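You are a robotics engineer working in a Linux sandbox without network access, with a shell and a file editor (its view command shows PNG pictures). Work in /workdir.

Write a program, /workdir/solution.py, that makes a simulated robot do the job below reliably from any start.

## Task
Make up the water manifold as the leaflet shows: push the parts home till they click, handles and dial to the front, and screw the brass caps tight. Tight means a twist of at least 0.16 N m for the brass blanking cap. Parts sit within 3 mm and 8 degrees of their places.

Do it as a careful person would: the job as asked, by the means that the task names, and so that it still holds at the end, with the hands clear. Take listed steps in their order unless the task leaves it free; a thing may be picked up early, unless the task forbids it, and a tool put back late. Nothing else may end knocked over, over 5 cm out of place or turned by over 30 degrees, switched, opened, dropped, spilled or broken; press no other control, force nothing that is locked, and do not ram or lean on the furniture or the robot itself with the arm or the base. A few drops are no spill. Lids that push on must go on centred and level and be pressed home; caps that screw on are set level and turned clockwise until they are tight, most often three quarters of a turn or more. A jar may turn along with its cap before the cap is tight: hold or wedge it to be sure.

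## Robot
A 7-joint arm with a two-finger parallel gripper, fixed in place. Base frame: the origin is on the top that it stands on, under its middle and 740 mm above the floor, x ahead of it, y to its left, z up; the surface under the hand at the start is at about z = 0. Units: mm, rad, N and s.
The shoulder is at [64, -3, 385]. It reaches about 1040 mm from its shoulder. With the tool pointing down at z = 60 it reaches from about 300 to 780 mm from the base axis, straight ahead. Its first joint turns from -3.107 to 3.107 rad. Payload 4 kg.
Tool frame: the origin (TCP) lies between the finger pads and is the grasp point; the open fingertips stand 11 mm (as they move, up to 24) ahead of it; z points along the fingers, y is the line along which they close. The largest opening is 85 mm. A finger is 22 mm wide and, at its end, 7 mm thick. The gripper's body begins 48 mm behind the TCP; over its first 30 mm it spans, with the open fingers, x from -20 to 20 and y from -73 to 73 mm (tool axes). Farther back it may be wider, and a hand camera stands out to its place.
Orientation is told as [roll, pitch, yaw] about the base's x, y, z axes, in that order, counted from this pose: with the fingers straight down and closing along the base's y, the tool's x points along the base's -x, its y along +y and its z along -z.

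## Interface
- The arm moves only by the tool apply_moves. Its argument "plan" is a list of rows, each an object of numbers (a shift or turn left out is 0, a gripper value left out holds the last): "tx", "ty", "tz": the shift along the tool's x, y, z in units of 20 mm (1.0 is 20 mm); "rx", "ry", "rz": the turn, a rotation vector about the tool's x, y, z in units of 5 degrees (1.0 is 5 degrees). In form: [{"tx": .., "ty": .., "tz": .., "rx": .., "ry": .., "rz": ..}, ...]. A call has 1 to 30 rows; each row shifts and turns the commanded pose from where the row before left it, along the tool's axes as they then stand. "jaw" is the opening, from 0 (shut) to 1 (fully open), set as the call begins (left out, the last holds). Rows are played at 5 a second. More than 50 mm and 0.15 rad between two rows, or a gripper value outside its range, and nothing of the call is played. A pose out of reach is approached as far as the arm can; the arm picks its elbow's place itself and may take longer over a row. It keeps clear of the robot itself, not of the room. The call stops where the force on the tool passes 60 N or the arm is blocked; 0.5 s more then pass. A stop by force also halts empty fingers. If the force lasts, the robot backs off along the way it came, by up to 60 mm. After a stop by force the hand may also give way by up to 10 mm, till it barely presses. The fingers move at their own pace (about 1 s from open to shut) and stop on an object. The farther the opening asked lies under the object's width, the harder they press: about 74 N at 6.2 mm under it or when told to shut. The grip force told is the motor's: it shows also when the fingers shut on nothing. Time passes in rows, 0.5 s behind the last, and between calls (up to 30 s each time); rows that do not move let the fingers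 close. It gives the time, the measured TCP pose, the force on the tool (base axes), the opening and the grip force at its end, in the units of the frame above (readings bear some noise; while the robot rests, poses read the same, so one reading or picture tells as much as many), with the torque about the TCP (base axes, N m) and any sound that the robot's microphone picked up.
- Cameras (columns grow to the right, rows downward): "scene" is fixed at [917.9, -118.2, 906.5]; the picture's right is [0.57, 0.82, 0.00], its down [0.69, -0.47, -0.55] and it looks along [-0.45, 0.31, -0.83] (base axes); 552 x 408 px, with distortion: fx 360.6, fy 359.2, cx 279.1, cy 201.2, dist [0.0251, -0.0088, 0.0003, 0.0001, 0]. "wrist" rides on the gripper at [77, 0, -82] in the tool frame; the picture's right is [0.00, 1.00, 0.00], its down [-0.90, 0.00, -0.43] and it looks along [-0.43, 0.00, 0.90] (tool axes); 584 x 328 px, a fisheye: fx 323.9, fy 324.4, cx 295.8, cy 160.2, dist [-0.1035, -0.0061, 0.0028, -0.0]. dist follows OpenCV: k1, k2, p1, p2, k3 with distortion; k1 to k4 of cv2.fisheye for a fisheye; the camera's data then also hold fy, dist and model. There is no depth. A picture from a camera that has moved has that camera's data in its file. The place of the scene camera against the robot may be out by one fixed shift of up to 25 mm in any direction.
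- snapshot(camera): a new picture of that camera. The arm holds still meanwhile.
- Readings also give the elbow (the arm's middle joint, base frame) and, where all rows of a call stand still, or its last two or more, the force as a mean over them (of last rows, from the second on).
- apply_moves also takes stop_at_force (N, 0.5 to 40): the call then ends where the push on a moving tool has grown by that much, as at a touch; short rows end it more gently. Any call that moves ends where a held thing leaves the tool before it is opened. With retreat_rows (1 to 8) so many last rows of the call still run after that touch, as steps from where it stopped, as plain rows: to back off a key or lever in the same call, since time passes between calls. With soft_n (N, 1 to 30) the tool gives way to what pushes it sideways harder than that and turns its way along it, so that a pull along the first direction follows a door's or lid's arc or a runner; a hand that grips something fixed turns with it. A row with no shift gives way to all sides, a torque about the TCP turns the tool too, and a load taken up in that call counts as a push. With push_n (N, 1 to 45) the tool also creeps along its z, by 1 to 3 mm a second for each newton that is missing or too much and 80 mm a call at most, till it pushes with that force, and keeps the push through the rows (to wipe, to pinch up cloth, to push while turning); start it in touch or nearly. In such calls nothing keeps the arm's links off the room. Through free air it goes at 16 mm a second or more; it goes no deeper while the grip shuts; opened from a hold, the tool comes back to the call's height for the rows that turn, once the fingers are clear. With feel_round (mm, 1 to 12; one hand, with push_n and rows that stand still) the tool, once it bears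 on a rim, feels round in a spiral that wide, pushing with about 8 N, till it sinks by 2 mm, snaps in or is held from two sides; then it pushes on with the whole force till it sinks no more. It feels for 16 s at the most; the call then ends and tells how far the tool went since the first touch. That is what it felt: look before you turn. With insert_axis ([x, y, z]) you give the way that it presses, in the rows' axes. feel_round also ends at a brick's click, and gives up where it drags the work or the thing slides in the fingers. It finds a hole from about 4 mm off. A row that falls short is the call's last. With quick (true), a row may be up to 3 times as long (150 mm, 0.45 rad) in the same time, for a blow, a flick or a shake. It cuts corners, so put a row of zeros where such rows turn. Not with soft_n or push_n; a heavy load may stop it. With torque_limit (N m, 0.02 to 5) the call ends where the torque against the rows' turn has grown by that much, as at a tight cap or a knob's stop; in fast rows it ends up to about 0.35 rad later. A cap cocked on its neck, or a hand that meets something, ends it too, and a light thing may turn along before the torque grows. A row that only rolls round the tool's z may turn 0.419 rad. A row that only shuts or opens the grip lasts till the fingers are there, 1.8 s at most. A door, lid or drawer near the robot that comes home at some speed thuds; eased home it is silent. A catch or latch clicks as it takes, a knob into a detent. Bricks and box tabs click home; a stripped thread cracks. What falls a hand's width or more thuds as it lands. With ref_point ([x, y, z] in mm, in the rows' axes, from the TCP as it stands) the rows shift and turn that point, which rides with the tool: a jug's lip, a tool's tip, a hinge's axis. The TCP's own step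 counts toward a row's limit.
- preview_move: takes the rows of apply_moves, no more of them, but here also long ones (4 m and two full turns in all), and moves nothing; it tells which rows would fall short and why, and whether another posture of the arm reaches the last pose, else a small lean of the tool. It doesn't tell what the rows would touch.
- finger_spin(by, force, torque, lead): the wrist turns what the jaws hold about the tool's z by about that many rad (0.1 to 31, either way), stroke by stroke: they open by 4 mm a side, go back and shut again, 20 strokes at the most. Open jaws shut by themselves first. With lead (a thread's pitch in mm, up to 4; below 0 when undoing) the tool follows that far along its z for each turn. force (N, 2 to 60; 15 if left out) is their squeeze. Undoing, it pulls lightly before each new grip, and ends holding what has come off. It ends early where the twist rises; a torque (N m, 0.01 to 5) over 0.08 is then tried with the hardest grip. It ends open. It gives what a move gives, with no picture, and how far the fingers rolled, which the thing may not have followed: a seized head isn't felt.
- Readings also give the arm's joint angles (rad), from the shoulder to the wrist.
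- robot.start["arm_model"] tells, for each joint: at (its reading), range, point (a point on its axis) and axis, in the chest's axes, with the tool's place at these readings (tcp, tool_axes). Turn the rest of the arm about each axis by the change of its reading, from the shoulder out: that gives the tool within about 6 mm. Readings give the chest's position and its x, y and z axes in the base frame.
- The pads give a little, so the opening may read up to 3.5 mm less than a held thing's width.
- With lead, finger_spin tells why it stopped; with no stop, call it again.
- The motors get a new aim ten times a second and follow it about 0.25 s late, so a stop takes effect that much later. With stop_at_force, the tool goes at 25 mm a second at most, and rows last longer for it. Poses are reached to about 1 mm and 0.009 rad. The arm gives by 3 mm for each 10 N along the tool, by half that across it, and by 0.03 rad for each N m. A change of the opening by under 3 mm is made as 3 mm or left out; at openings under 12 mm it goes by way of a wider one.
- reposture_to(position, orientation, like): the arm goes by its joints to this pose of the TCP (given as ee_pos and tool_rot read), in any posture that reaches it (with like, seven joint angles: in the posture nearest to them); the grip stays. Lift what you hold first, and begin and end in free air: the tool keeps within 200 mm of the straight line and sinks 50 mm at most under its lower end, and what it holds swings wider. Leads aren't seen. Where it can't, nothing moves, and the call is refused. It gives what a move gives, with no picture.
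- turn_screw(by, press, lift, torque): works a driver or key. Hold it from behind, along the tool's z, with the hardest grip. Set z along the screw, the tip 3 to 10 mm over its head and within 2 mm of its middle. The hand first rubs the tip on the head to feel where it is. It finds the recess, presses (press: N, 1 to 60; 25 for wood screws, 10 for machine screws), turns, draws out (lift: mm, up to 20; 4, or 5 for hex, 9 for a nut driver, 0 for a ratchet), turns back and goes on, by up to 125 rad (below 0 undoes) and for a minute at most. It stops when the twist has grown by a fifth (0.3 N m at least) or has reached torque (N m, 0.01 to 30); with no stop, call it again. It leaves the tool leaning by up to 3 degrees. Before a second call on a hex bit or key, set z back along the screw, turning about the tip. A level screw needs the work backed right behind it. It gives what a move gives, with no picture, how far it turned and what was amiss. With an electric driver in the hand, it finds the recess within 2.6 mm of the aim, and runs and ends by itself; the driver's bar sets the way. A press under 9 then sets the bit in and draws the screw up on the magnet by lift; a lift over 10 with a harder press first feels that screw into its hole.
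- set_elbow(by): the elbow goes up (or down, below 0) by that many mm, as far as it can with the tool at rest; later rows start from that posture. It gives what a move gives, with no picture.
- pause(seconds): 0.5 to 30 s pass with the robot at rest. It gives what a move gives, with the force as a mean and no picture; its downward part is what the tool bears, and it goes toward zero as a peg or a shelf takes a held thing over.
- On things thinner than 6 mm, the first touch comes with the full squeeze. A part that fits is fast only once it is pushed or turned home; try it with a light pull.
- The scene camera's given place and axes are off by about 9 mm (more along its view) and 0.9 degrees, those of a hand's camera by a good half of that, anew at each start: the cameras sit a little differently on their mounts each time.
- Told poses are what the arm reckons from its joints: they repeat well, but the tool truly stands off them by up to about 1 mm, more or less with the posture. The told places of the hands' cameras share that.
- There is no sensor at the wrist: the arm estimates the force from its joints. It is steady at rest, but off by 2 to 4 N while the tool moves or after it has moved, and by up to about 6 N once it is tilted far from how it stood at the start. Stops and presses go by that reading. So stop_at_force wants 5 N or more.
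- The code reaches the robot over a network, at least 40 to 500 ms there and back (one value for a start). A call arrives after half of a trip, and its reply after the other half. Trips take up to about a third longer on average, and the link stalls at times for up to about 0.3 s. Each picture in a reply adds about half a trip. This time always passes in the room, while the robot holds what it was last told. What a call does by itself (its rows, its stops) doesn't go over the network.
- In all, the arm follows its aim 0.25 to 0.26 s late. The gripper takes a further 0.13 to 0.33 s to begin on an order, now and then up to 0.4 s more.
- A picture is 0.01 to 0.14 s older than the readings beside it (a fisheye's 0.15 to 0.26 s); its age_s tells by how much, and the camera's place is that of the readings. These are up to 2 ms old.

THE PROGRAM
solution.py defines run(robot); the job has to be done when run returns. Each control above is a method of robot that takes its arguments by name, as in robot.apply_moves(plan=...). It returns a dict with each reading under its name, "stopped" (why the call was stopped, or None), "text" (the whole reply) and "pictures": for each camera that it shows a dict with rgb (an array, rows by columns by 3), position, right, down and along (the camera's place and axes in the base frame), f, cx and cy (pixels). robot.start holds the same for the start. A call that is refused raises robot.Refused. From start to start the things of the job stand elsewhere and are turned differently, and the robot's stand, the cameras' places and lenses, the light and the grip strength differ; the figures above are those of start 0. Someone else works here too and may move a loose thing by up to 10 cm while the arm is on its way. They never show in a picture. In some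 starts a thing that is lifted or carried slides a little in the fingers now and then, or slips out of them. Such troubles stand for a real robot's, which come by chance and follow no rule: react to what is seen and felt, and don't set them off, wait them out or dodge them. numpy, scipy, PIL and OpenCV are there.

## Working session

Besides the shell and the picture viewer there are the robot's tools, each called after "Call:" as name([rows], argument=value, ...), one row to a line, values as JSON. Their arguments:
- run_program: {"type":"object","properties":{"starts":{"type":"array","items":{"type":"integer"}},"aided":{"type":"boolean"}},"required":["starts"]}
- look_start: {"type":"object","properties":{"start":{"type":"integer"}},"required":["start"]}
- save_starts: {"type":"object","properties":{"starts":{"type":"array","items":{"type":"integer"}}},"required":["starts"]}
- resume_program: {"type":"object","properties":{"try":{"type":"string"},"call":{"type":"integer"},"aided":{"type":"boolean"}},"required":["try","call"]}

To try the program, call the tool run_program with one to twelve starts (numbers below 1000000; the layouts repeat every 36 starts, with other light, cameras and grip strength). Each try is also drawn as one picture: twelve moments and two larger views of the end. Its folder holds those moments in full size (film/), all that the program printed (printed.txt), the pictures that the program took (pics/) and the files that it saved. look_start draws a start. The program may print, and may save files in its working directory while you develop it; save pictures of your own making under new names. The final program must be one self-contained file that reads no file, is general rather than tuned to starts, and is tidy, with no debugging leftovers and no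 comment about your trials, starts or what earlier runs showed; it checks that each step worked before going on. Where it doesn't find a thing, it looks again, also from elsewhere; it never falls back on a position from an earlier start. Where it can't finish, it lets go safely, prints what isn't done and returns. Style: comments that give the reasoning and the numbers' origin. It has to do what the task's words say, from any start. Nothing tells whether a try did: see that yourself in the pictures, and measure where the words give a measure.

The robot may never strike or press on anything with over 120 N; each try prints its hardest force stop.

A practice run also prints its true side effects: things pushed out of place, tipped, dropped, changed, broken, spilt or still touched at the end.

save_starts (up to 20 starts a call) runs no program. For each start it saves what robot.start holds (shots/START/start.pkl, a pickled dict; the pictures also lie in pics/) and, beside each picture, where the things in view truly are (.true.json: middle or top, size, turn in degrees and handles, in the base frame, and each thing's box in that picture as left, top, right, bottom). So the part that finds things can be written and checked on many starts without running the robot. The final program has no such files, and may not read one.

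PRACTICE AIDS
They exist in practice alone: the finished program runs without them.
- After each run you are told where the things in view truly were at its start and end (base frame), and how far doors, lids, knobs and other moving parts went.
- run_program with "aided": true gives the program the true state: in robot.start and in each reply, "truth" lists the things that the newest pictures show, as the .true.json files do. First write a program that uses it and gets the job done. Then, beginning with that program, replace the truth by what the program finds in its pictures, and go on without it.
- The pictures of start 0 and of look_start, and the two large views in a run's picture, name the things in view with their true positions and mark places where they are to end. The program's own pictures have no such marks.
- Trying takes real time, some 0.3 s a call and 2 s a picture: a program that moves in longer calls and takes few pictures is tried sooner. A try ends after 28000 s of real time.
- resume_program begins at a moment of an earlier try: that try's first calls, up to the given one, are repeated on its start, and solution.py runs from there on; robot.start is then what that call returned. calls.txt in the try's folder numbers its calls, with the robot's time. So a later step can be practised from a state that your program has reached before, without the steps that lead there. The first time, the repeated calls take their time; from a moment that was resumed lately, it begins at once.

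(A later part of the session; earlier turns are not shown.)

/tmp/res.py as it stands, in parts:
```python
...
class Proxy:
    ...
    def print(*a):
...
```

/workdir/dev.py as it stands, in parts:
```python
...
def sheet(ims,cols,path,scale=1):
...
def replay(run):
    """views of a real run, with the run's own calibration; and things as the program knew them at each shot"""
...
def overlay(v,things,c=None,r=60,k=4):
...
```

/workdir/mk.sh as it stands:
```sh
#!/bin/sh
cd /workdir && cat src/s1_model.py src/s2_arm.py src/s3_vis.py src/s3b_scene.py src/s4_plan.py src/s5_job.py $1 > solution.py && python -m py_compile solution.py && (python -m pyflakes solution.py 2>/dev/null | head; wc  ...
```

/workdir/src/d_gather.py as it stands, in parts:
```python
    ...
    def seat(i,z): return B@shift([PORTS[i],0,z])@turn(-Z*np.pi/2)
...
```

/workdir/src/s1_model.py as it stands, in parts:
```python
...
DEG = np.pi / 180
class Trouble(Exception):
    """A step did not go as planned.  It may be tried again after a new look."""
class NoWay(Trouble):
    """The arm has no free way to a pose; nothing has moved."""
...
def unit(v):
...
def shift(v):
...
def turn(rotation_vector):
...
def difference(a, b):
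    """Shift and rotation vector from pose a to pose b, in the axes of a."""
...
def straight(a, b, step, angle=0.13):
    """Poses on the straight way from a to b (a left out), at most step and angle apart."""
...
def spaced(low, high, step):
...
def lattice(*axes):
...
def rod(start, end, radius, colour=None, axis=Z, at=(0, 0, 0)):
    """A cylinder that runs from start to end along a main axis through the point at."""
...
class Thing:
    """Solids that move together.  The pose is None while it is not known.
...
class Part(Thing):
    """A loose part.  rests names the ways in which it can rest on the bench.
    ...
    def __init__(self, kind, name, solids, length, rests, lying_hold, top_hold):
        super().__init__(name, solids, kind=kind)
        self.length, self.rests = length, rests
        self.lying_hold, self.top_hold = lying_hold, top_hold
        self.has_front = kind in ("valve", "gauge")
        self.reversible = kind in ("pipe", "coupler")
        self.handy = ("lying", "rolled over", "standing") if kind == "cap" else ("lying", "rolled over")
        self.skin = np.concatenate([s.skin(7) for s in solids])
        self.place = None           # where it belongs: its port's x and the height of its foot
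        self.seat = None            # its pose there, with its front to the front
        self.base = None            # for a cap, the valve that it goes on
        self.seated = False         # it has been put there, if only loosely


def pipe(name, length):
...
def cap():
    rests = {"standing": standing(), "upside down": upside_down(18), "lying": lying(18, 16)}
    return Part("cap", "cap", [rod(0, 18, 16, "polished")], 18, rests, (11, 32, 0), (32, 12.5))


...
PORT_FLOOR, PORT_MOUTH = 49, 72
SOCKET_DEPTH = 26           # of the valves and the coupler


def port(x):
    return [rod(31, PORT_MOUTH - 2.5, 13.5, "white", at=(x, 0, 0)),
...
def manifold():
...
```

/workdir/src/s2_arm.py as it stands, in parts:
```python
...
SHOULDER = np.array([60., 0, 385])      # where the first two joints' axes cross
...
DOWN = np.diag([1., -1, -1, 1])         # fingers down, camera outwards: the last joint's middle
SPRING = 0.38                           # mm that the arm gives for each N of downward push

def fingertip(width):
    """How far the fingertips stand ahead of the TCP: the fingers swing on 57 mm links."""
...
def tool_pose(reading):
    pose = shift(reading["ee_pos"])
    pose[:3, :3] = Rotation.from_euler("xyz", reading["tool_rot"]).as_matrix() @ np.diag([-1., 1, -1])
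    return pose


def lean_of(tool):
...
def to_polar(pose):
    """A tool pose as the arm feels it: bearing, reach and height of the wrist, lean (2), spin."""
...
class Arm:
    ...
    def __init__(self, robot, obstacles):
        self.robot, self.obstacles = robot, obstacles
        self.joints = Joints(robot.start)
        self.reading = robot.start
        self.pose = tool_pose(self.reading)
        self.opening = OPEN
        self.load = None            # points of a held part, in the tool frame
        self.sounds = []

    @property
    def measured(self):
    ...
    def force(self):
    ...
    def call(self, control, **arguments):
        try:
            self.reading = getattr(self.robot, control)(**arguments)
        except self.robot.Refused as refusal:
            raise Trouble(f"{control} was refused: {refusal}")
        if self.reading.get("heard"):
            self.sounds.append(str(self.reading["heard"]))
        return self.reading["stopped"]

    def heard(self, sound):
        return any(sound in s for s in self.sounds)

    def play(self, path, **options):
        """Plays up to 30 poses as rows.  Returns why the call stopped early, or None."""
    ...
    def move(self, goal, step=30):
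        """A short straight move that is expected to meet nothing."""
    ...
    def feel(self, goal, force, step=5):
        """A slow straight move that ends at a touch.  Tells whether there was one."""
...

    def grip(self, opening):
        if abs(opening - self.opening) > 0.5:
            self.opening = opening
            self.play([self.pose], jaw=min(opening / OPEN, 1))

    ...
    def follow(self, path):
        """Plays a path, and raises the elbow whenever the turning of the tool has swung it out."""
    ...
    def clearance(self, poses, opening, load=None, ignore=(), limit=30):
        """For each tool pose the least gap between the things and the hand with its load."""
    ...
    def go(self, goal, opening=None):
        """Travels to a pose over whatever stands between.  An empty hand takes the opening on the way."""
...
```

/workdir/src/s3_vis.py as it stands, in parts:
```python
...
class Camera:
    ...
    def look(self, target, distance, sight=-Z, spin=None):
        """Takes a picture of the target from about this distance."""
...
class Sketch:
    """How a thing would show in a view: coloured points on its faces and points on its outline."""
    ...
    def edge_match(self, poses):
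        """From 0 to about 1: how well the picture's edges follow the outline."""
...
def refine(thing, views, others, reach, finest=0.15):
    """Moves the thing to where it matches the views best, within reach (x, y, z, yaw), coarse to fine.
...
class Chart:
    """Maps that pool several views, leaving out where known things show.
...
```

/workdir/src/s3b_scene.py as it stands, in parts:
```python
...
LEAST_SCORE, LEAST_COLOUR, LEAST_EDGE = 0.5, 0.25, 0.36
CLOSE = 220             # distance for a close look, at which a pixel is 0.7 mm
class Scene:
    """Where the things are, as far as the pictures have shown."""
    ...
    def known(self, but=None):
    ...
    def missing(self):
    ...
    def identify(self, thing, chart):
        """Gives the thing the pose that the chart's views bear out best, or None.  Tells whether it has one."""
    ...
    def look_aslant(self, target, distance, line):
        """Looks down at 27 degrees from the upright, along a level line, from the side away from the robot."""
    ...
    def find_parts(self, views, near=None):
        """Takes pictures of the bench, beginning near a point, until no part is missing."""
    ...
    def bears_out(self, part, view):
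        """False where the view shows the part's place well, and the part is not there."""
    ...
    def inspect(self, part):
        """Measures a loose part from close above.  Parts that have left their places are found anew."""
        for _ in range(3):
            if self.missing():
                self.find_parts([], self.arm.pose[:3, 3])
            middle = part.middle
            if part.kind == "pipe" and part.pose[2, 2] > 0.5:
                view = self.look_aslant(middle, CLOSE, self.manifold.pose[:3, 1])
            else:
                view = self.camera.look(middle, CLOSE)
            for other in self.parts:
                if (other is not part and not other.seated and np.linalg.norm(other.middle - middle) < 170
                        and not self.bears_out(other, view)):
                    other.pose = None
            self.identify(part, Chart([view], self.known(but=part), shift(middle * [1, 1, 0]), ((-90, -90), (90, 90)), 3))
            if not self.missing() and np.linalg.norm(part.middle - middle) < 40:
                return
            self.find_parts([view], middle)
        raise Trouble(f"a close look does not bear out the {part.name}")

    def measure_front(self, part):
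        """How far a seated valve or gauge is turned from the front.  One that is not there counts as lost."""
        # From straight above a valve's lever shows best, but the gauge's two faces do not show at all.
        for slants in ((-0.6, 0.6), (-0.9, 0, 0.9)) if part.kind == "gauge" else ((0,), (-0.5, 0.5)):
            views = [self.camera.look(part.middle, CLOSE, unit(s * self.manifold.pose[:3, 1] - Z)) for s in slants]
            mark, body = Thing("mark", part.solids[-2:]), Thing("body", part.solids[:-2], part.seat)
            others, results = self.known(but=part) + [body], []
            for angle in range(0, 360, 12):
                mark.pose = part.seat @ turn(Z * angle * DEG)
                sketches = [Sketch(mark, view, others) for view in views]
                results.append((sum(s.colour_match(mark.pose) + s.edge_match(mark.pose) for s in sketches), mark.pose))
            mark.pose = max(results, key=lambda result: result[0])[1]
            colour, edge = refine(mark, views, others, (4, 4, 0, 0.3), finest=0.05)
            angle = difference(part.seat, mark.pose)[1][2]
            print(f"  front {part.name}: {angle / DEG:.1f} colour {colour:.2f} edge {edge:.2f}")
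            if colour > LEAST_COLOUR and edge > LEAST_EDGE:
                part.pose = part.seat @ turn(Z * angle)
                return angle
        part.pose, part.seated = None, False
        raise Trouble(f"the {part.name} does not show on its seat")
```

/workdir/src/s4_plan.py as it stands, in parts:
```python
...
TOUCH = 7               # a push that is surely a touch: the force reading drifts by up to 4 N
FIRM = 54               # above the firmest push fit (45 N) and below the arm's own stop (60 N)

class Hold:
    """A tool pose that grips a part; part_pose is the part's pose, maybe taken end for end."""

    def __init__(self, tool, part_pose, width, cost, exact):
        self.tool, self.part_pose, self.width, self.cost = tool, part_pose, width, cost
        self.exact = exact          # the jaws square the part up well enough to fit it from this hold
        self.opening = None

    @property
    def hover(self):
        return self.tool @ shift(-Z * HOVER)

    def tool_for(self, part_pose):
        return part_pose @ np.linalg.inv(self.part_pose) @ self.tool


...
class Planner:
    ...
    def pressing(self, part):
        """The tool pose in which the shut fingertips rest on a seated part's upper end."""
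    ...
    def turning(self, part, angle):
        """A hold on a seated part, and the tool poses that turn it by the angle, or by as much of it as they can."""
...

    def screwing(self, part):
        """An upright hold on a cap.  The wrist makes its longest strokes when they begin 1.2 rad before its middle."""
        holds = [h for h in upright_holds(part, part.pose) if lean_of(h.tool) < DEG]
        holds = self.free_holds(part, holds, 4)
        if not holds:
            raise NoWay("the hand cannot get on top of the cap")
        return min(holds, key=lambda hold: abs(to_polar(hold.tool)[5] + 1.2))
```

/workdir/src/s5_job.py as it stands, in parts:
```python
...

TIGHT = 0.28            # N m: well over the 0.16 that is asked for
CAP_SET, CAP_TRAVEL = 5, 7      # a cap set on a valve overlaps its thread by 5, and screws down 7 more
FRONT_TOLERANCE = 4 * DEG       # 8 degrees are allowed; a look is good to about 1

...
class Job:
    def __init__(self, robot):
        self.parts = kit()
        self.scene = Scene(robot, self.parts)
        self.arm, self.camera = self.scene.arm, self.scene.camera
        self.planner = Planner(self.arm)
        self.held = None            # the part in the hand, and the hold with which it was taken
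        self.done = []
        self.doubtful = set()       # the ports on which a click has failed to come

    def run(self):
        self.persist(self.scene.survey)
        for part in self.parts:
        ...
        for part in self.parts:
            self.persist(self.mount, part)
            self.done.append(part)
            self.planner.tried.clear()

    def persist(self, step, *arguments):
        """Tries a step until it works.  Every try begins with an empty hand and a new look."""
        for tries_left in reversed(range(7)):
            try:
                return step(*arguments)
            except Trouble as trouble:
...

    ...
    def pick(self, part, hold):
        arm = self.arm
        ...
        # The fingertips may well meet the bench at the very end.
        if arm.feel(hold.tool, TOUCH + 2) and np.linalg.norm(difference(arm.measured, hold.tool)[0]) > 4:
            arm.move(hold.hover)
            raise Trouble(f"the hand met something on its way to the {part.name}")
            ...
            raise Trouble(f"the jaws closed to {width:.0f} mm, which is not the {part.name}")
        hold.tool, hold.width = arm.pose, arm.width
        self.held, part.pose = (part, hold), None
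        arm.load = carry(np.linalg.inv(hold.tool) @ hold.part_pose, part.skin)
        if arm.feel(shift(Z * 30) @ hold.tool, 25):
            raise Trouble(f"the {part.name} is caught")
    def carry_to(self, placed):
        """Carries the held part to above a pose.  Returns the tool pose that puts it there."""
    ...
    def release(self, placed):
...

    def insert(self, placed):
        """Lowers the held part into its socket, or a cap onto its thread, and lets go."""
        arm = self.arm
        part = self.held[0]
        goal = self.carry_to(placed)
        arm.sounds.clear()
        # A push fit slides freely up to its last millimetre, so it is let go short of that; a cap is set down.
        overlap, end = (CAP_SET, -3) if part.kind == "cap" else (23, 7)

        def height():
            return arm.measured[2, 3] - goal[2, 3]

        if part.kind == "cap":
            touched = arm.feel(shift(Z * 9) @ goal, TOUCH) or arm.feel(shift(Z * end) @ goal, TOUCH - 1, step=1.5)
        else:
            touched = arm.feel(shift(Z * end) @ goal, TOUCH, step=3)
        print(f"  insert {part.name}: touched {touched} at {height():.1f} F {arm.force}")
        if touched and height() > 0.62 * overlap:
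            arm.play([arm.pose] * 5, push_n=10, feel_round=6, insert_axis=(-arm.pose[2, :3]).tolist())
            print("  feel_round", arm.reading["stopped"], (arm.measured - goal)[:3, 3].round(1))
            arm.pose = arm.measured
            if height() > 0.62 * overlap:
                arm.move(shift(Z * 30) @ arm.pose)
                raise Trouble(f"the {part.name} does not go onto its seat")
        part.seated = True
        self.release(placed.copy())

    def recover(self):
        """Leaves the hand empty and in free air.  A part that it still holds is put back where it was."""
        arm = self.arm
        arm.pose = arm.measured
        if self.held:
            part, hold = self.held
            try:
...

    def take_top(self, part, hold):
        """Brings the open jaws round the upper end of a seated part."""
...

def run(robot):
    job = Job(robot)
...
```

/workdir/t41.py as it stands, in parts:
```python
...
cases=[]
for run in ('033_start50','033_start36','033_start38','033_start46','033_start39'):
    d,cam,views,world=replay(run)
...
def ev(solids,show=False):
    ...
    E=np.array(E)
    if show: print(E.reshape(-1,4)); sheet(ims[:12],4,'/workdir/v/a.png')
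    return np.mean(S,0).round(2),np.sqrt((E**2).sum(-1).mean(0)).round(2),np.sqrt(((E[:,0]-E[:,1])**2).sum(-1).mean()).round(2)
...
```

Call:
resume_program(try="runs/033_start36", call=306)

```text
start 36: the program ran to its end; ended at 868 s after 37 calls; force stops 0; side effects: none; picture: runs/044_start36/film.png
truly, at the start (base frame, mm): long copper pipe middle [80.0, 298.0, 54.0], turned 0.0 degrees; short copper pipe middle [224.0, 298.0, 39.0], turned 0.0 degrees; long copper pipe middle [128.0, 298.0, 54.0], turned 0.0 degrees; short copper pipe middle [176.0, 298.0, 39.0], turned 0.0 degrees; blue service valve middle [865.0, 140.0, 14.0], turned 128.0 degrees; red service valve middle [595.0, 397.0, 14.0], turned 78.0 degrees; green service valve middle [640.0, 94.0, 14.0], turned 176.0 degrees; brass blanking cap middle [621.0, 214.0, 9.0], turned 72.0 degrees; brass blanking cap middle [715.0, 202.0, 9.0], turned -107.0 degrees; brass blanking cap middle [736.0, 292.0, 9.0], turned -119.0 degrees; straight coupler middle [315.0, 359.0, 13.0], turned 130.0 degrees; test gauge middle [179.0, 182.0, 12.0], turned -95.0 degrees; manifold leaflet middle [322.0, 519.0, 133.0], turned -7.0 degrees
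truly, at the end (base frame, mm): short copper pipe middle [519.0, 213.0, 82.0], turned -36.0 degrees; short copper pipe middle [387.0, 213.0, 82.0], turned -10.0 degrees; blue service valve middle [321.0, 206.0, 153.0], turned 0.0 degrees; red service valve middle [387.0, 206.0, 123.0], turned 0.0 degrees; green service valve middle [453.0, 206.0, 153.0], turned 0.0 degrees; brass blanking cap middle [621.0, 214.0, 9.0], turned 72.0 degrees; brass blanking cap middle [715.0, 202.0, 9.0], turned -107.0 degrees; brass blanking cap middle [387.0, 213.0, 155.0], turned -170.0 degrees; straight coupler middle [519.0, 213.0, 117.0], turned 91.0 degrees; test gauge middle [179.0, 182.0, 12.0], turned -95.0 degrees; manifold leaflet middle [322.0, 519.0, 133.0], turned -7.0 degrees
a c [-0.   0.1] m [0.2 0.  0.5] t [-1.  4.] [-0.8, 0.3, 0.4] [-0.06, -0.07, 0.04]  
  grip c [-0.1 -0. ] m [ 0.2 -0.3 -0.4] t [ 4. -1.] [-1.8, 1.0, 0.3] [-0.1, -0.22, 0.15]  
own 2.5 dt 8.3 c [0. 0.] m [-0.1  0.3 -1.1] t [1. 2.] [-1.1, 0.7, 1.1] [-0.23, -0.15, 0.07]  
       [ 8.000e-03  4.000e-03  1.400e-02 -1.000e-03 -2.300e-02  4.000e-03
 -2.477e+00] [-0.12 -0.49]
  grip c [-0.2 -0. ] m [ 0.2 -0.2 -0.3] t [2. 1.] [-1.2, 1.7, 1.2] [-0.23, -0.14, 0.12]  
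own 5.0 dt 8.3 c [0. 0.] m [-0.2  0.1 -0.9] t [2. 2.] [-0.8, 0.3, 2.1] [-0.05, -0.1, 0.18]  
       [ 6.000e-03  2.000e-03  7.000e-03  1.000e-03 -1.200e-02 -2.000e-03
 -2.484e+00] [ 0.04 -0.44]
  grip c [-0. -0.] m [ 0.1 -0.1  0.4] t [1. 2.] [-0.7, 0.7, 0.8] [-0.16, -0.04, 0.14]  
own 7.5 dt 8.3 c [0. 0.] m [-0.   0.2 -0.4] t [ 2. -1.] [0.4, 0.8, 1.7] [-0.08, 0.19, 0.15]  
       [ 7.000e-03  2.000e-03  7.000e-03  0.000e+00 -6.000e-03  0.000e+00
 -2.493e+00] [ 0.08 -0.43]
  grip c [-0. -0.] m [-0.1  0.4 -0.1] t [1. 2.] [-1.6, 0.8, -1.4] [0.03, -0.06, 0.29]  
own 10.0 dt 8.3 c [0. 0.] m [ 0.3 -0.1 -0.8] t [-6. -1.] [-0.2, 0.9, 0.9] [-0.13, 0.07, 0.08]  
       [ 0.003  0.006  0.007 -0.006 -0.003  0.009 -2.494] [ 0.12 -0.42]
  grip c [0. 0.] m [-0.1  0.2 -0.4] t [1. 2.] [-0.9, 0.7, 0.7] [-0.03, -0.15, 0.05]  
own 12.5 dt 8.3 c [0. 0.] m [ 0.1  0.1 -0.9] t [2. 3.] [-0.9, 1.1, 0.9] [-0.1, -0.07, 0.2]  
       [ 1.000e-03  0.000e+00  3.000e-03  1.000e-03 -3.000e-03 -6.000e-03
 -2.496e+00] [ 0.11 -0.42]
  grip c [-0.1 -0. ] m [ 0.1  0.  -0.1] t [3. 1.] [-1.1, 1.7, -0.4] [-0.27, -0.08, 0.18]  
own 15.0 dt 8.3 c [0. 0.] m [-0.1  0.3 -0.8] t [-0.  3.] [-1.3, 1.2, 1.5] [-0.23, -0.06, 0.3]  
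       [ 1.000e-03  2.000e-03  5.000e-03  0.000e+00 -1.200e-02  0.000e+00
 -2.485e+00] [ 0.18 -0.41]
  grip c [-0. -0.] m [ 0. -0.  0.] t [3. 1.] [-1.2, 0.0, 0.4] [0.15, -0.14, 0.18]  
own 17.5 dt 8.3 c [0. 0.] m [-0.3  0.3 -0.5] t [-3. -0.] [-0.7, 0.9, -0.7] [-0.1, -0.02, 0.21]  
       [ 0.012  0.007  0.019 -0.005 -0.018  0.009 -2.481] [ 0.21 -0.4 ]
  grip c [-0. -0.] m [ 0. -0.  0.] t [1. 2.] [-0.4, 0.2, -1.1] [-0.07, -0.05, 0.18]  
own 20.0 dt 8.4 c [0. 0.] m [ 0.1 -0.  -0.8] t [-2. -3.] [-0.9, -0.4, 1.1] [0.01, 0.04, 0.11]  
       [ 0.014  0.006  0.019 -0.004 -0.014  0.007 -2.484] [ 0.22 -0.39]
#342 DONE t=868 cpu=1 pics=0
```

```bash
cd /workdir
export OMP_NUM_THREADS=1 OPENBLAS_NUM_THREADS=1 && python - <<'EOF'
from dev import *
d,cam,views,world=replay('033_start50')
ims=[]
for i in range(44,58):
    v=views[i]
    if v.label.startswith(('pick','inspect')):
        t=world(min(i+1,len(views)-1))[4+9]
        if t.pose is None: t=world(i)[13]
        if t.pose is not None and len(ims)<8: ims.append(overlay(v,[t],t.middle,36,5)[0]); print(i,v.label,t.middle)
sheet(ims,4,'/workdir/v/a.png')
EOF
```

```text
45 inspect/logged [147.51  71.49   9.  ]
46 pick/logged [147.51  71.49   9.  ]
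47 inspect/logged [147.88  71.86   9.  ]
48 pick/logged [147.88  71.86   9.  ]
49 inspect/logged [147.69  72.61   9.  ]
50 pick/logged [147.69  72.61   9.  ]
51 inspect/logged [147.88  72.99   9.  ]
52 pick/logged [147.88  72.99   9.  ]Traceback (most recent call last):
  File "<stdin>", line 5, in <module>
IndexError: list index out of range
```

View /workdir/v/a.png

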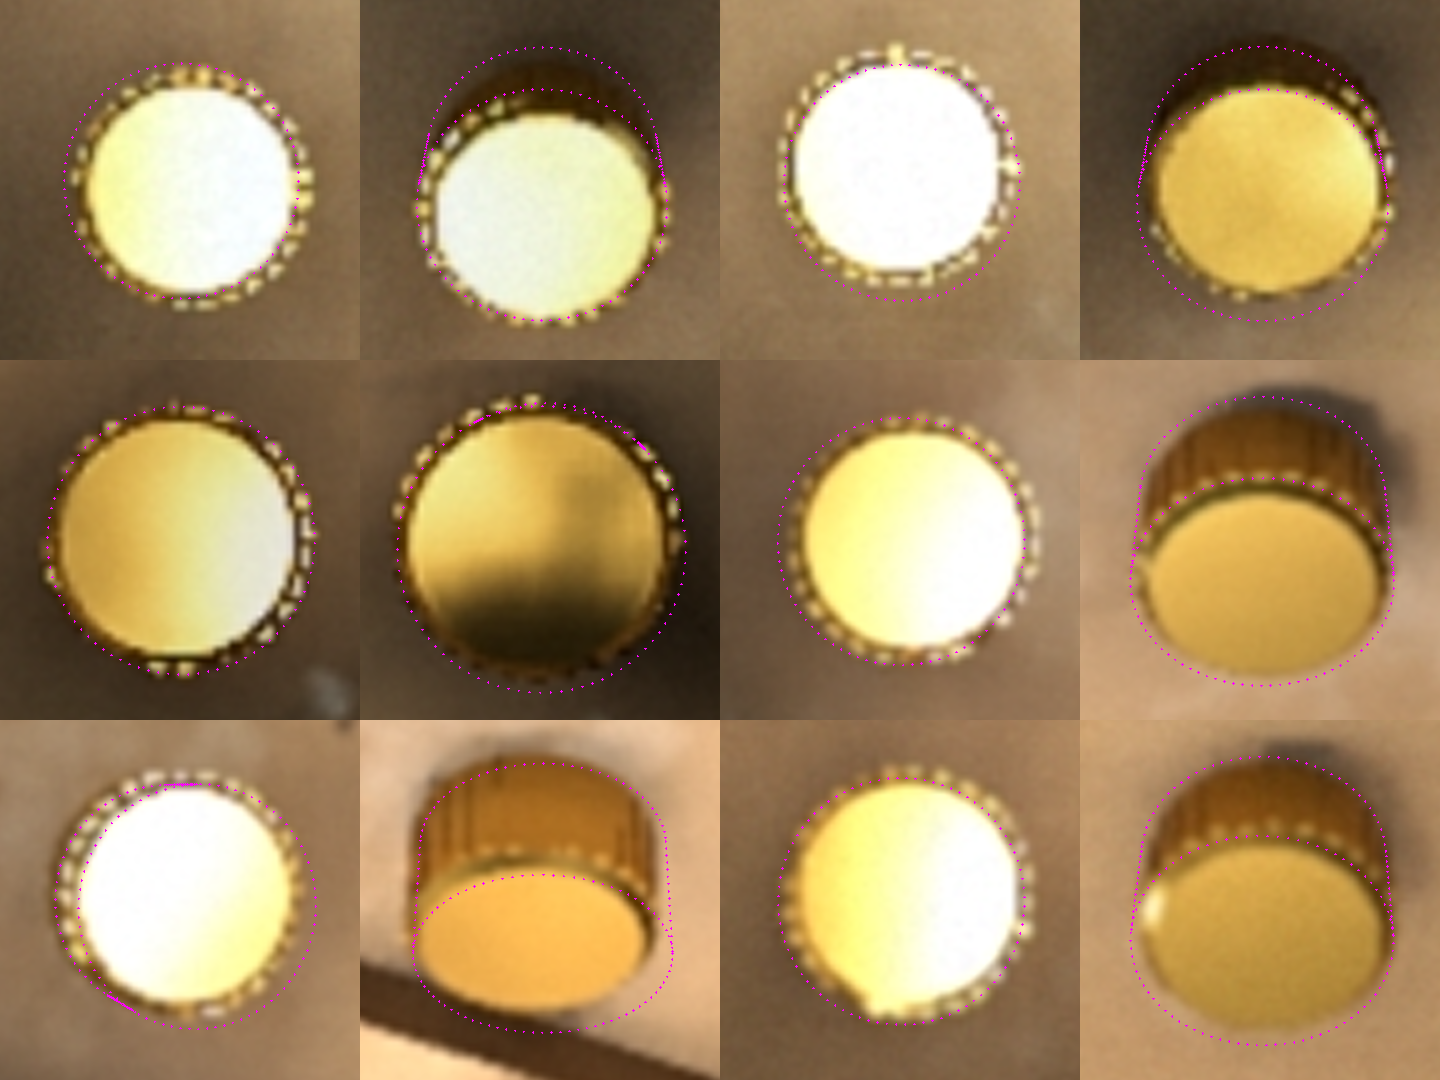

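```bash
cd /workdir && export OMP_NUM_THREADS=1 OPENBLAS_NUM_THREADS=1 && python - <<'EOF'
from dev import *
d,cam,views,world=replay('033_start50')
ims=[]
for i in range(45,min(53,len(views))):
    v=views[i]
    ims.append(overlay(v,[],np.array([147.8,72,9]),36,4)[0])
sheet(ims,4,'/workdir/v/b.png')
EOF
```

```text
(no output)
```

View /workdir/v/b.png

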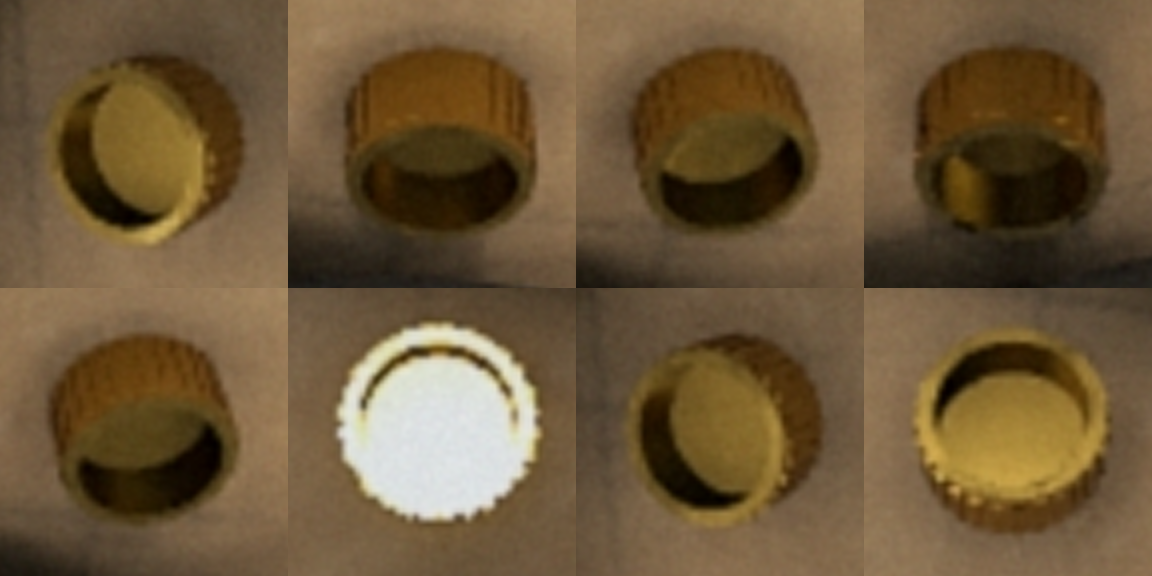

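```bash
cd /workdir && cp -r src src_033 && python - <<'EOF'
import re
def sub(path,a,b,n=1):
    s=open(path).read(); assert s.count(a)>=1,(path,a); open(path,'w').write(s.replace(a,b) if n==0 else s.replace(a,b,n))
m='src/s1_model.py'
sub(m,'''    return Part("cap", "cap", [rod(0, 18, 16, "polished")], 18, rests, (11, 32, 0), (32, 12.5))''',
'''    # Its ribbed side is chamfered down to a flat top.
    solids = [rod(0, 16, 15.5, "polished"), rod(16, 18, 13.7, "polished")]
    return Part("cap", "cap", solids, 18, rests, (11, 32, 0), (32, 12.5))''')
sub(m,'''        self.seated = False         # it has been put there, if only loosely
''','''        self.seated = False         # it has been put there, if only loosely
        self.turned = 0             # for a cap, how far it has been screwed on
''')
sub(m,'''SOCKET_DEPTH = 26           # of the valves and the coupler
''','''SOCKET_DEPTH = 26           # of the valves and the coupler
CAP_SET, CAP_TRAVEL = 5, 7  # a cap set on a valve overlaps its thread by 5, and screws down 7 more
PITCH = 2
''')
a='src/s2_arm.py'
sub(a,'''        self.sounds = []
''','''        self.sounds = ""            # the names of all that was heard, one after the other
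''')
sub(a,'''        if self.reading.get("heard"):
            self.sounds.append(str(self.reading["heard"]))
        return self.reading["stopped"]

    def heard(self, sound):
        return any(sound in s for s in self.sounds)
''','''        self.sounds += str(self.reading.get("heard") or "")
        return self.reading["stopped"]
''')
sub(a,'''    def grip(self, opening):''','''    def aim(self, goal):
        """What to command to get to a goal farther on: the joints' friction holds the tool off by up to 2 mm."""
        return shift((self.pose - self.measured)[:3, 3].clip(-2, 2)) @ goal

    def roll(self, goal):
        """Turns the tool about its own axis by the last joint alone, so that the others do not shake it."""
        angles = self.angles
        angles[6] -= difference(self.measured, goal)[1][2]
        orientation = Rotation.from_matrix(goal[:3, :3] @ UPRIGHT).as_euler("xyz")
        try:
            stopped = self.call("reposture_to", position=goal[:3, 3].tolist(), orientation=orientation.tolist(),
                                like=angles.tolist())
        except Trouble as t:
            print("roll refused", t)
            stopped = self.play(straight(self.pose, goal, 5, 0.1))
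        self.pose = self.measured if stopped else goal
        if stopped:
            raise Trouble(stopped)

    def grip(self, opening):''')
sub(a,'''.as_matrix() @ np.diag([-1., 1, -1])''','''.as_matrix() @ UPRIGHT''')
sub(a,'''SPRING = 0.38 ''','''UPRIGHT = np.diag([-1., 1, -1])         # the tool's axes where its told orientation is zero
SPRING = 0.38 ''')
c='src/s3b_scene.py'
sub(c,'''            if part.kind == "pipe" and part.pose[2, 2] > 0.5:
                view = self.look_aslant(middle, CLOSE, self.manifold.pose[:3, 1])
            else:
                view = self.camera.look(middle, CLOSE)
            for other in self.parts:
                if (other is not part and not other.seated and np.linalg.norm(other.middle - middle) < 170
                        and not self.bears_out(other, view)):
                    other.pose = None
            self.identify(part, Chart([view], self.known(but=part), shift(middle * [1, 1, 0]), ((-90, -90), (90, 90)), 3))
            if not self.missing() and np.linalg.norm(part.middle - middle) < 40:
                return
            self.find_parts([view], middle)
        raise Trouble(f"a close look does not bear out the {part.name}")
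''','''            if part.kind == "pipe" and part.pose[2, 2] > 0.5:
                views = [self.look_aslant(middle, CLOSE, self.manifold.pose[:3, 1])]
            else:
                views = [self.camera.look(middle, CLOSE)]
            if part.kind == "cap":
                views.append(self.look_aslant(middle, CLOSE, unit(np.cross(Z, middle - SHOULDER))))
            for other in self.parts:
                if (other is not part and not other.seated and np.linalg.norm(other.middle - middle) < 170
                        and not self.bears_out(other, views[0])):
                    other.pose = None
            self.identify(part, Chart(views, self.known(but=part), shift(middle * [1, 1, 0]), ((-90, -90), (90, 90)), 3))
            if not self.missing() and np.linalg.norm(part.middle - middle) < 40:
                if part.kind == "cap" and abs(part.pose[2, 2]) > 0.5:
                    self.tell_cap_end(part, views)
                return
            self.find_parts(views, middle)
        raise Trouble(f"a close look does not bear out the {part.name}")

    def tell_cap_end(self, cap, views):
        """A cap has the same outline either way up, but upside down the rim of its floor shows in its mouth."""
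        foot, scores = shift(cap.middle - Z * cap.length / 2), [0]
        floor = Thing("floor", [rod(2.5, 2.6, 12.7, "polished")], foot)
        for view in views:
            sketch, eye = Sketch(floor, view, self.known(but=cap)), view.eye - foot[:3, 3]
            in_mouth = sketch.outline + (eye - sketch.outline) * (cap.length - 2.5) / (eye[2] - 2.5)
            sketch.length *= np.hypot(*in_mouth[:, :2].T) < 10
            if np.count_nonzero(sketch.length) > 5:
                scores.append(sketch.edge_match(np.array([shift(d) @ foot for d in lattice(*[(-1, 0, 1)] * 2, [0])])).max())
        print(f"  cap end {np.round(scores, 2)}")
        cap.pose = foot @ cap.rests["upside down" if max(scores) > 0.45 else "standing"]

    def looks_at_seat(self, part, from_above):
        """Sets of views of a seated part; each is only taken when it is asked for."""
        for slants in [(0,)] * from_above + [(-0.6, 0.6), (-0.9, 0, 0.9)]:
            yield [self.camera.look(part.middle, CLOSE, unit(s * self.manifold.pose[:3, 1] - Z)) for s in slants]

    def measure_depth(self, cap):
        """How far a seated cap has gone down its thread.  One that is not there counts as lost."""
        for views in self.looks_at_seat(cap, from_above=False):
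            cap.pose = shift(-Z * CAP_TRAVEL / 2) @ cap.seat
            colour, edge = refine(cap, views, self.known(but=cap), (3, 3, 10, 0))
            print(f"  cap at {(cap.pose - cap.seat)[:3, 3].round(1)} colour {colour:.2f} edge {edge:.2f}")
            if colour > LEAST_COLOUR and edge > LEAST_EDGE:
                cap.pose[:2, 3] = cap.seat[:2, 3]
                return cap.seat[2, 3] - cap.pose[2, 3]
        cap.pose, cap.seated = None, False
        raise Trouble("the cap does not show on its valve")
''')
sub(c,'''        for slants in ((-0.6, 0.6), (-0.9, 0, 0.9)) if part.kind == "gauge" else ((0,), (-0.5, 0.5)):
            views = [self.camera.look(part.middle, CLOSE, unit(s * self.manifold.pose[:3, 1] - Z)) for s in slants]
''','''        capped = any(other.base is part and other.seated for other in self.parts)
        for views in self.looks_at_seat(part, from_above=part.kind == "valve" and not capped):
''')
sub(c,'''# From straight above a valve's lever shows best, but the gauge's two faces do not show at all.''','''# From straight above a valve's lever shows best, unless a cap hides it; the gauge's faces do not show.''')
p='src/s4_plan.py'
s=open(p).read(); i=s.index('    def screwing')
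s=s[:i]+'''    def screwing(self, cap):
        """An upright hold at which a stroke begins; it is deep enough for all of the cap's way down."""
        options, width = [], cap.top_hold[0]
        for yaw in range(0, 360, 15):
            tool = shift(Z * (fingertip(width) - 2.5)) @ cap.seat @ turn(Z * yaw * DEG) @ DOWN
            # The last joint is kept away from its ends, where the others would have to help it.
            options.append((self.cost(tool) + abs(to_polar(tool)[5] + STROKE / 2), Hold(tool, cap.seat, width, 0, True)))
        for cost, hold in sorted(options, key=lambda option: option[0]):
            hold.opening = width + 10
            way = [shift(Z * 30) @ hold.tool] + [hold.tool @ turn(Z * a) for a in spaced(0, STROKE, 0.3)]
            if cost < np.inf and self.arm.clearance(way, hold.opening, ignore=[cap, cap.base]).min() > 3:
                return hold
        raise NoWay("the hand cannot get on top of the cap")
'''
s=s.replace('''

class Hold:''','''STROKE = 90 * DEG       # the jaws then feel a cap's axis from two sides, at a stroke's two ends


class Hold:''',1).replace("(60 N)\nSTROKE","(60 N)\nSTROKE")
open(p,'w').write(s)
j='src/s5_job.py'
s=open(j).read()
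s=s.replace('''TIGHT = 0.28            # N m: well over the 0.16 that is asked for
CAP_SET, CAP_TRAVEL = 5, 7      # a cap set on a valve overlaps its thread by 5, and screws down 7 more
''','''TIGHT = 0.3                     # N m: the 0.16 that is asked for, and the wrist's friction
''')
s=s.replace('''        self.doubtful = set()       # the ports on which a click has failed to come
''','''        self.pushes_unanswered = 0  # how often the present part has had the firmest push and not clicked
''')
s=s.replace('''            self.persist(self.mount, part)
            self.done.append(part)
            self.planner.tried.clear()
''','''            self.arm.sounds, self.planner.tried, self.pushes_unanswered = "", [], 0
            self.persist(self.mount, part)
            self.done.append(part)
''')
s=s.replace("for tries_left in reversed(range(7)):","for tries_left in reversed(range(TRIES)):").replace("FRONT_TOLERANCE = 4 * DEG ","TRIES = 5\nFRONT_TOLERANCE = 4 * DEG ")
s=s.replace('''        hold.tool, hold.width = arm.pose, arm.width
''','''        # The jaws have centred the part between them; the other way it lies as far off as the hand stands.
        hold.tool = hold.tool @ shift(difference(hold.tool, arm.measured)[0] * [1, 0, 1])
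        hold.width = arm.width
''').replace('''        if arm.feel(shift(Z * 30) @ hold.tool, 25):''','''        if arm.feel(shift(Z * 30) @ arm.pose, 25):''')
s=s.replace('''        if arm.feel(hold.tool, TOUCH + 2) and np.linalg.norm(difference(arm.measured, hold.tool)[0]) > 4:
''','''        touched = arm.feel(hold.tool @ shift(-Z * 12), TOUCH + 2) or arm.feel(arm.aim(hold.tool), TOUCH + 2, step=3)
        if touched and np.linalg.norm(difference(arm.measured, hold.tool)[0]) > 4:
''')
i=s.index('    def insert'); k=s.index('    def recover')
s=s[:i]+'''    def insert(self, placed):
        """Lowers the held part into its socket, or a cap over its thread, and lets go."""
        arm = self.arm
        part = self.held[0]
        goal = self.carry_to(placed)
        if part.kind == "cap":
            # The thread pulls a cap to its middle, and the hand would then pull the valve askew.
            # So the cap is let go half way on, and slides down the rest by itself.
            heights, entered = (20, 12, 7.5, 2.5), 4
        else:
            # A push fit slides freely up to its last millimetre.
            heights, entered = (36, 29, 7), 14

        def height():
            return arm.measured[2, 3] - goal[2, 3]

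        for stage in heights:
            touched = arm.feel(arm.aim(shift(Z * stage) @ goal), TOUCH - (stage < 5), step=1.5 if stage < 5 else 3)
            if touched:
                break
            last = (arm.measured - goal)[:2, 3].round(1) if stage != heights[-1] else last
        print(f"  insert {part.name}: touched {touched} at {(arm.measured - goal)[:3, 3].round(1)} F {arm.force}", locals().get("last"))
        if touched and height() > entered and part.kind != "cap":
            arm.play([arm.pose] * 5, push_n=10, feel_round=6, insert_axis=(-arm.pose[2, :3]).tolist())
            print("  feel_round", arm.reading["stopped"], (arm.measured - goal)[:3, 3].round(1))
            arm.pose = arm.measured
        if touched and height() > entered:
            arm.move(shift(Z * 30) @ arm.pose)
            raise Trouble(f"the {part.name} does not go onto its seat")
        part.seated, part.turned = True, 0
        self.release(placed.copy())

'''+s[k:]
i=s.index('    def take_top'); k=s.index('def run(robot)')
s=s[:i]+'''    def open_joints(self, part):
        """How many push fits up to this part have yet to click.  One that is pulled askew comes apart with a pop."""
        return (part.kind != "cap") + self.arm.sounds.count("pop") - self.arm.sounds.count("snap")

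    def take_top(self, part, hold):
        """Brings the open jaws round the upper end of a seated part."""
        arm, depth = self.arm, part.top_hold[1]
        self.planner.tried.append(hold.tool)
        arm.go(shift(Z * (depth + 25)) @ hold.tool, hold.opening)
        if arm.feel(shift(Z * 10) @ hold.tool, TOUCH + 2) or arm.feel(arm.aim(hold.tool), TOUCH + 2):
            raise Trouble(f"the hand met something at the {part.name}")

    def leave_top(self, part):
        self.arm.move(shift(Z * (part.top_hold[1] + 25)) @ self.arm.pose)

    def secure(self, part, top):
        """Turns a seated part to the front and presses it home, both by way of the part on top (or itself)."""
        if part.has_front:
            self.turn_to_front(part, top)
        if self.open_joints(top) > 0:
            self.press(top)
            if part.has_front and abs(self.scene.measure_front(part)) > 1.5 * FRONT_TOLERANCE:
                raise Trouble(f"the {part.name} has turned under the push")

    def turn_to_front(self, part, top):
        arm = self.arm
        for _ in range(6):
            error, fast = self.scene.measure_front(part), self.open_joints(top) <= 0
            if abs(error) < FRONT_TOLERANCE * (1.5 if fast else 1):
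                return
            hold, path = self.planner.turning(top, -error)
            self.take_top(top, hold)
            arm.grip(0 if fast else hold.width - 4)
            print("  width", arm.width)
            # A part that has clicked does not turn, so it is drawn out of its catch first.
            while self.open_joints(top) <= 0 and arm.pose[2, 3] < hold.tool[2, 3] + 15:
                arm.play([shift(Z * 1.5) @ arm.pose] * 2)
            arm.follow([shift(Z * 3 * fast) @ pose for pose in path])
            arm.grip(hold.opening)
            self.leave_top(top)
        raise Trouble(f"the {part.name} does not turn to the front")

    def press(self, part):
        """Pushes on the part's upper end with the shut fingertips until all joints below have clicked."""
        arm = self.arm
        tool = self.planner.pressing(part)
        self.planner.tried.append(tool)
        arm.go(shift(Z * 32) @ tool, 0)
        touched = arm.feel(shift(Z * 6) @ tool, TOUCH)
        idle = arm.force
        if not (touched or arm.feel(arm.aim(shift(-Z * 9) @ tool), TOUCH, step=2)):
            part.pose, part.seated = None, False
            raise Trouble(f"the {part.name} is not on its seat")
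        first, drift, log = arm.pose, np.zeros(3), []
        while self.open_joints(part) > 0 and arm.force[2] < FIRM - 2:
            if not -4 < arm.measured[2, 3] - tool[2, 3] < 12 or arm.pose[2, 3] < tool[2, 3] - 35:
                break
            # The arm gives sideways under a push, and 5 N from the side undo a joint.  So the hand
            # follows the side force, and goes on drifting that way (it takes 0.5 mm for each N).
            side = (arm.force - idle) * [1, 1, 0]
            drift = (drift + 0.12 * side).clip(-1.5, 1.5)
            down = min(7, FIRM - arm.force[2]) * SPRING
            if arm.play([shift(drift + 0.2 * side - Z * down) @ arm.pose] * 2):
                break
            log.append(f"{arm.measured[2, 3] - tool[2, 3]:.1f}/{(arm.force - idle).round().astype(int).tolist()}")
        height = arm.measured[2, 3] - tool[2, 3]
        print(f"  press {part.name}: lean {lean_of(tool) / DEG:.0f}", *log, (arm.measured - tool)[:2, 3].round(1), arm.sounds)
        arm.follow(straight(arm.pose, first, 6) + straight(first, shift(Z * 32) @ first, 12))
        if abs(height) > 3.5:
            raise Trouble(f"the {part.name} stands {height:.0f} mm off its height")
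        if self.open_joints(part) > 0:
            # Two clicks at once may sound as one, so what stays silent under two such pushes is home.
            self.pushes_unanswered += 1
            if self.pushes_unanswered < 2:
                raise Trouble(f"the {part.name} has not clicked")
            arm.sounds += "snap" * self.open_joints(part)

    def spin(self, cap):
        """Turns a cap on its valve, stroke by stroke.  Tells whether the twist rose to TIGHT.

        A hand that is 1 mm off the cap's axis wrenches the valve out of its catch.  But shut jaws
        pull the hand onto that axis, so it is learnt from where they stand, at each end of each stroke.
        """
        arm, hold = self.arm, self.planner.screwing(cap)
        self.take_top(cap, hold)
        start, stroke = hold.tool, turn(Z * STROKE)
        free_run = 2 * np.pi * CAP_TRAVEL / PITCH - 0.8
        pops, tight = arm.sounds.count("pop"), False

        def centred(share):
            closing = arm.measured[:3, 1]
            print(f"   {cap.turned:.1f} off {(arm.measured - start)[:3, 3].round(1)} F {arm.force} w {arm.width} c {(start - hold.tool)[:2, 3].round(1)} {arm.sounds}")
            return shift(share * closing * (closing @ (arm.measured - start)[:3, 3])) @ start

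        for pose in (stroke, np.eye(4)):
            arm.roll(start @ pose)
            arm.grip(hold.width - 3)
            start = centred(1)
            arm.grip(hold.opening)
        while not tight and cap.turned < free_run + 8 and arm.sounds.count("pop") == pops:
            arm.roll(start)
            arm.grip(hold.width - 3)
            if arm.width < hold.width - 2.5:
                break
            start = centred(0.3)
            if cap.turned < free_run - 0.1:
                # This light grip slips before it could strip a thread that is tight sooner.
                angle = min(STROKE, free_run - cap.turned)
                arm.roll(start @ turn(Z * angle) @ shift(Z * PITCH * angle / (2 * np.pi)))
                start = centred(0.3)
            else:
                angle = 1
                tight = "torque asked for" in (arm.call("finger_spin", by=angle, torque=TIGHT, lead=PITCH) or "")
                arm.pose, arm.opening = arm.measured, arm.width
                print(f"  finger_spin {arm.reading['fingers rolled']} {arm.reading['stopped']} {arm.sounds}")
            cap.turned += angle
            arm.grip(hold.opening)
        arm.grip(hold.opening)
        self.leave_top(cap)
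        return tight and arm.sounds.count("pop") == pops

    def screw(self, cap):
        """Screws a cap tight.  Should its valve come loose meanwhile, that is turned back and pressed home again."""
        if "pop" in self.arm.sounds:
            self.secure(cap.base, cap)
        pops = self.arm.sounds.count("pop")
        tight = self.spin(cap)
        depth = self.scene.measure_depth(cap)
        if self.arm.sounds.count("pop") > pops:
            cap.turned = min(cap.turned, 2 * np.pi * depth / PITCH)
            raise Trouble(f"the {cap.base.name} has come loose")
        if depth < CAP_TRAVEL - 3:
            self.unscrew(cap)
            raise Trouble("the cap has not gone down its thread")
        if not tight:
            cap.turned -= 4
            raise Trouble("the cap does not get tight")
        self.secure(cap.base, cap)

    def unscrew(self, cap):
        """Frees a cap that sits cocked on its thread, so that it can be taken off and set again."""
        arm, hold = self.arm, self.planner.screwing(cap)
        self.take_top(cap, hold)
        arm.call("finger_spin", by=-2 * np.pi, lead=-PITCH)
        arm.pose, arm.opening = arm.measured, arm.width
        arm.grip(hold.opening)
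        self.leave_top(cap)
        cap.seated = False


'''+s[k:]
open(j,'w').write(s)
EOF
sed -n 1,14p src/s4_plan.py; ./mk.sh src/d_wrap.py
export OMP_NUM_THREADS=1 OPENBLAS_NUM_THREADS=1; cat > t42.py <<'EOF'
from dev import *
for run in ('033_start50','033_start36','033_start38','033_start46','033_start39'):
    d,cam,views,world=replay(run)
    for i,v in enumerate(views):
        if v.label.startswith('pick') and views[i-1].label.startswith('inspect'):
            W=world(i); tool=v.told@np.linalg.inv(cam.in_tool); p=tool[:3,3]+tool[:3,2]*110
            t=min([t for t in W[4:] if t.pose is not None],key=lambda t:np.linalg.norm(t.middle-p))
            if t.kind!='cap': continue
            sc=Scene.__new__(Scene); sc.fixtures=W[:4]; sc.parts=W[4:]
            refine(t,[views[i-1],v],sc.known(but=t),(6,6,0,0))
            print(run,i,t.middle,[round(np.degrees(np.arctan2(np.hypot(*(u.eye-t.middle)[:2]),u.eye[2]))) for u in (views[i-1],v)],end=' '); sc.tell_cap_end(t,[views[i-1],v])
EOF
python t42.py
```

```text
# ---------------------------------------------------------------------------- holds and places

HOVER = 90              # the hand waits this far behind a hold, where the camera sees the part well
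ABOVE = 45              # a carried part stops this far above its place, clear of any socket's rim
BENCH_GAP = 2           # left between the fingertips and the bench
TOUCH = 7               # a push that is surely a touch: the force reading drifts by up to 4 N
FIRM = 54               # above the firmest push fit (45 N) and below the arm's own stop (60 N)
STROKE = 90 * DEG       # the jaws then feel a cap's axis from two sides, at a stroke's two ends


class Hold:
    """A tool pose that grips a part; part_pose is the part's pose, maybe taken end for end."""
1923 solution.py
033_start50 40 [ 674.88 -224.14    9.  ] [1, 21]   cap end [0.   0.03]
033_start50 43 [ 608.87 -139.34    9.  ] [1, 21]   cap end [0.   0.01]
033_start50 46 [147.41  70.83   9.  ] [29, 49]   cap end [0.   1.15 0.86]
033_start50 48 [147.6   71.77   9.  ] [43, 49]   cap end [0.   1.1  0.38]
033_start50 50 [147.23  72.52   9.  ] [43, 8]   cap end [0.   1.1  1.02]
033_start50 52 [147.23  73.17   9.  ] [29, 22]   cap end [0.   1.18 1.11]
033_start50 54 [148.07  73.36   9.  ] [29, 49]   cap end [0.   1.36 0.67]
033_start50 56 [147.69  74.11   9.  ] [43, 49]   cap end [0.   1.02 0.7 ]
033_start36 35 [737.88 290.94   9.  ] [2, 6]   cap end [0]
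033_start38 43 [ 360.92 -120.43    9.  ] [1, 35]   cap end [0.   0.02]
033_start38 48 [242.55  74.45   9.  ] [13, 48]   cap end [0.   0.21 0.01]
033_start46 36 [ 299.26 -208.11    9.  ] [1, 34]   cap end [0.   0.04]
033_start39 40 [162.73  87.28   9.  ] [15, 50]   cap end [0.   0.03 0.04]
```

```bash
cd /workdir && sed -i 's/max(scores) > 0.45/max(scores) > 0.55/' src/s3b_scene.py && sed -i 's/^TRIES = 5/TRIES = 3/' src/s5_job.py && ./mk.sh src/d_wrap.py
```

```text
1923 solution.py
```

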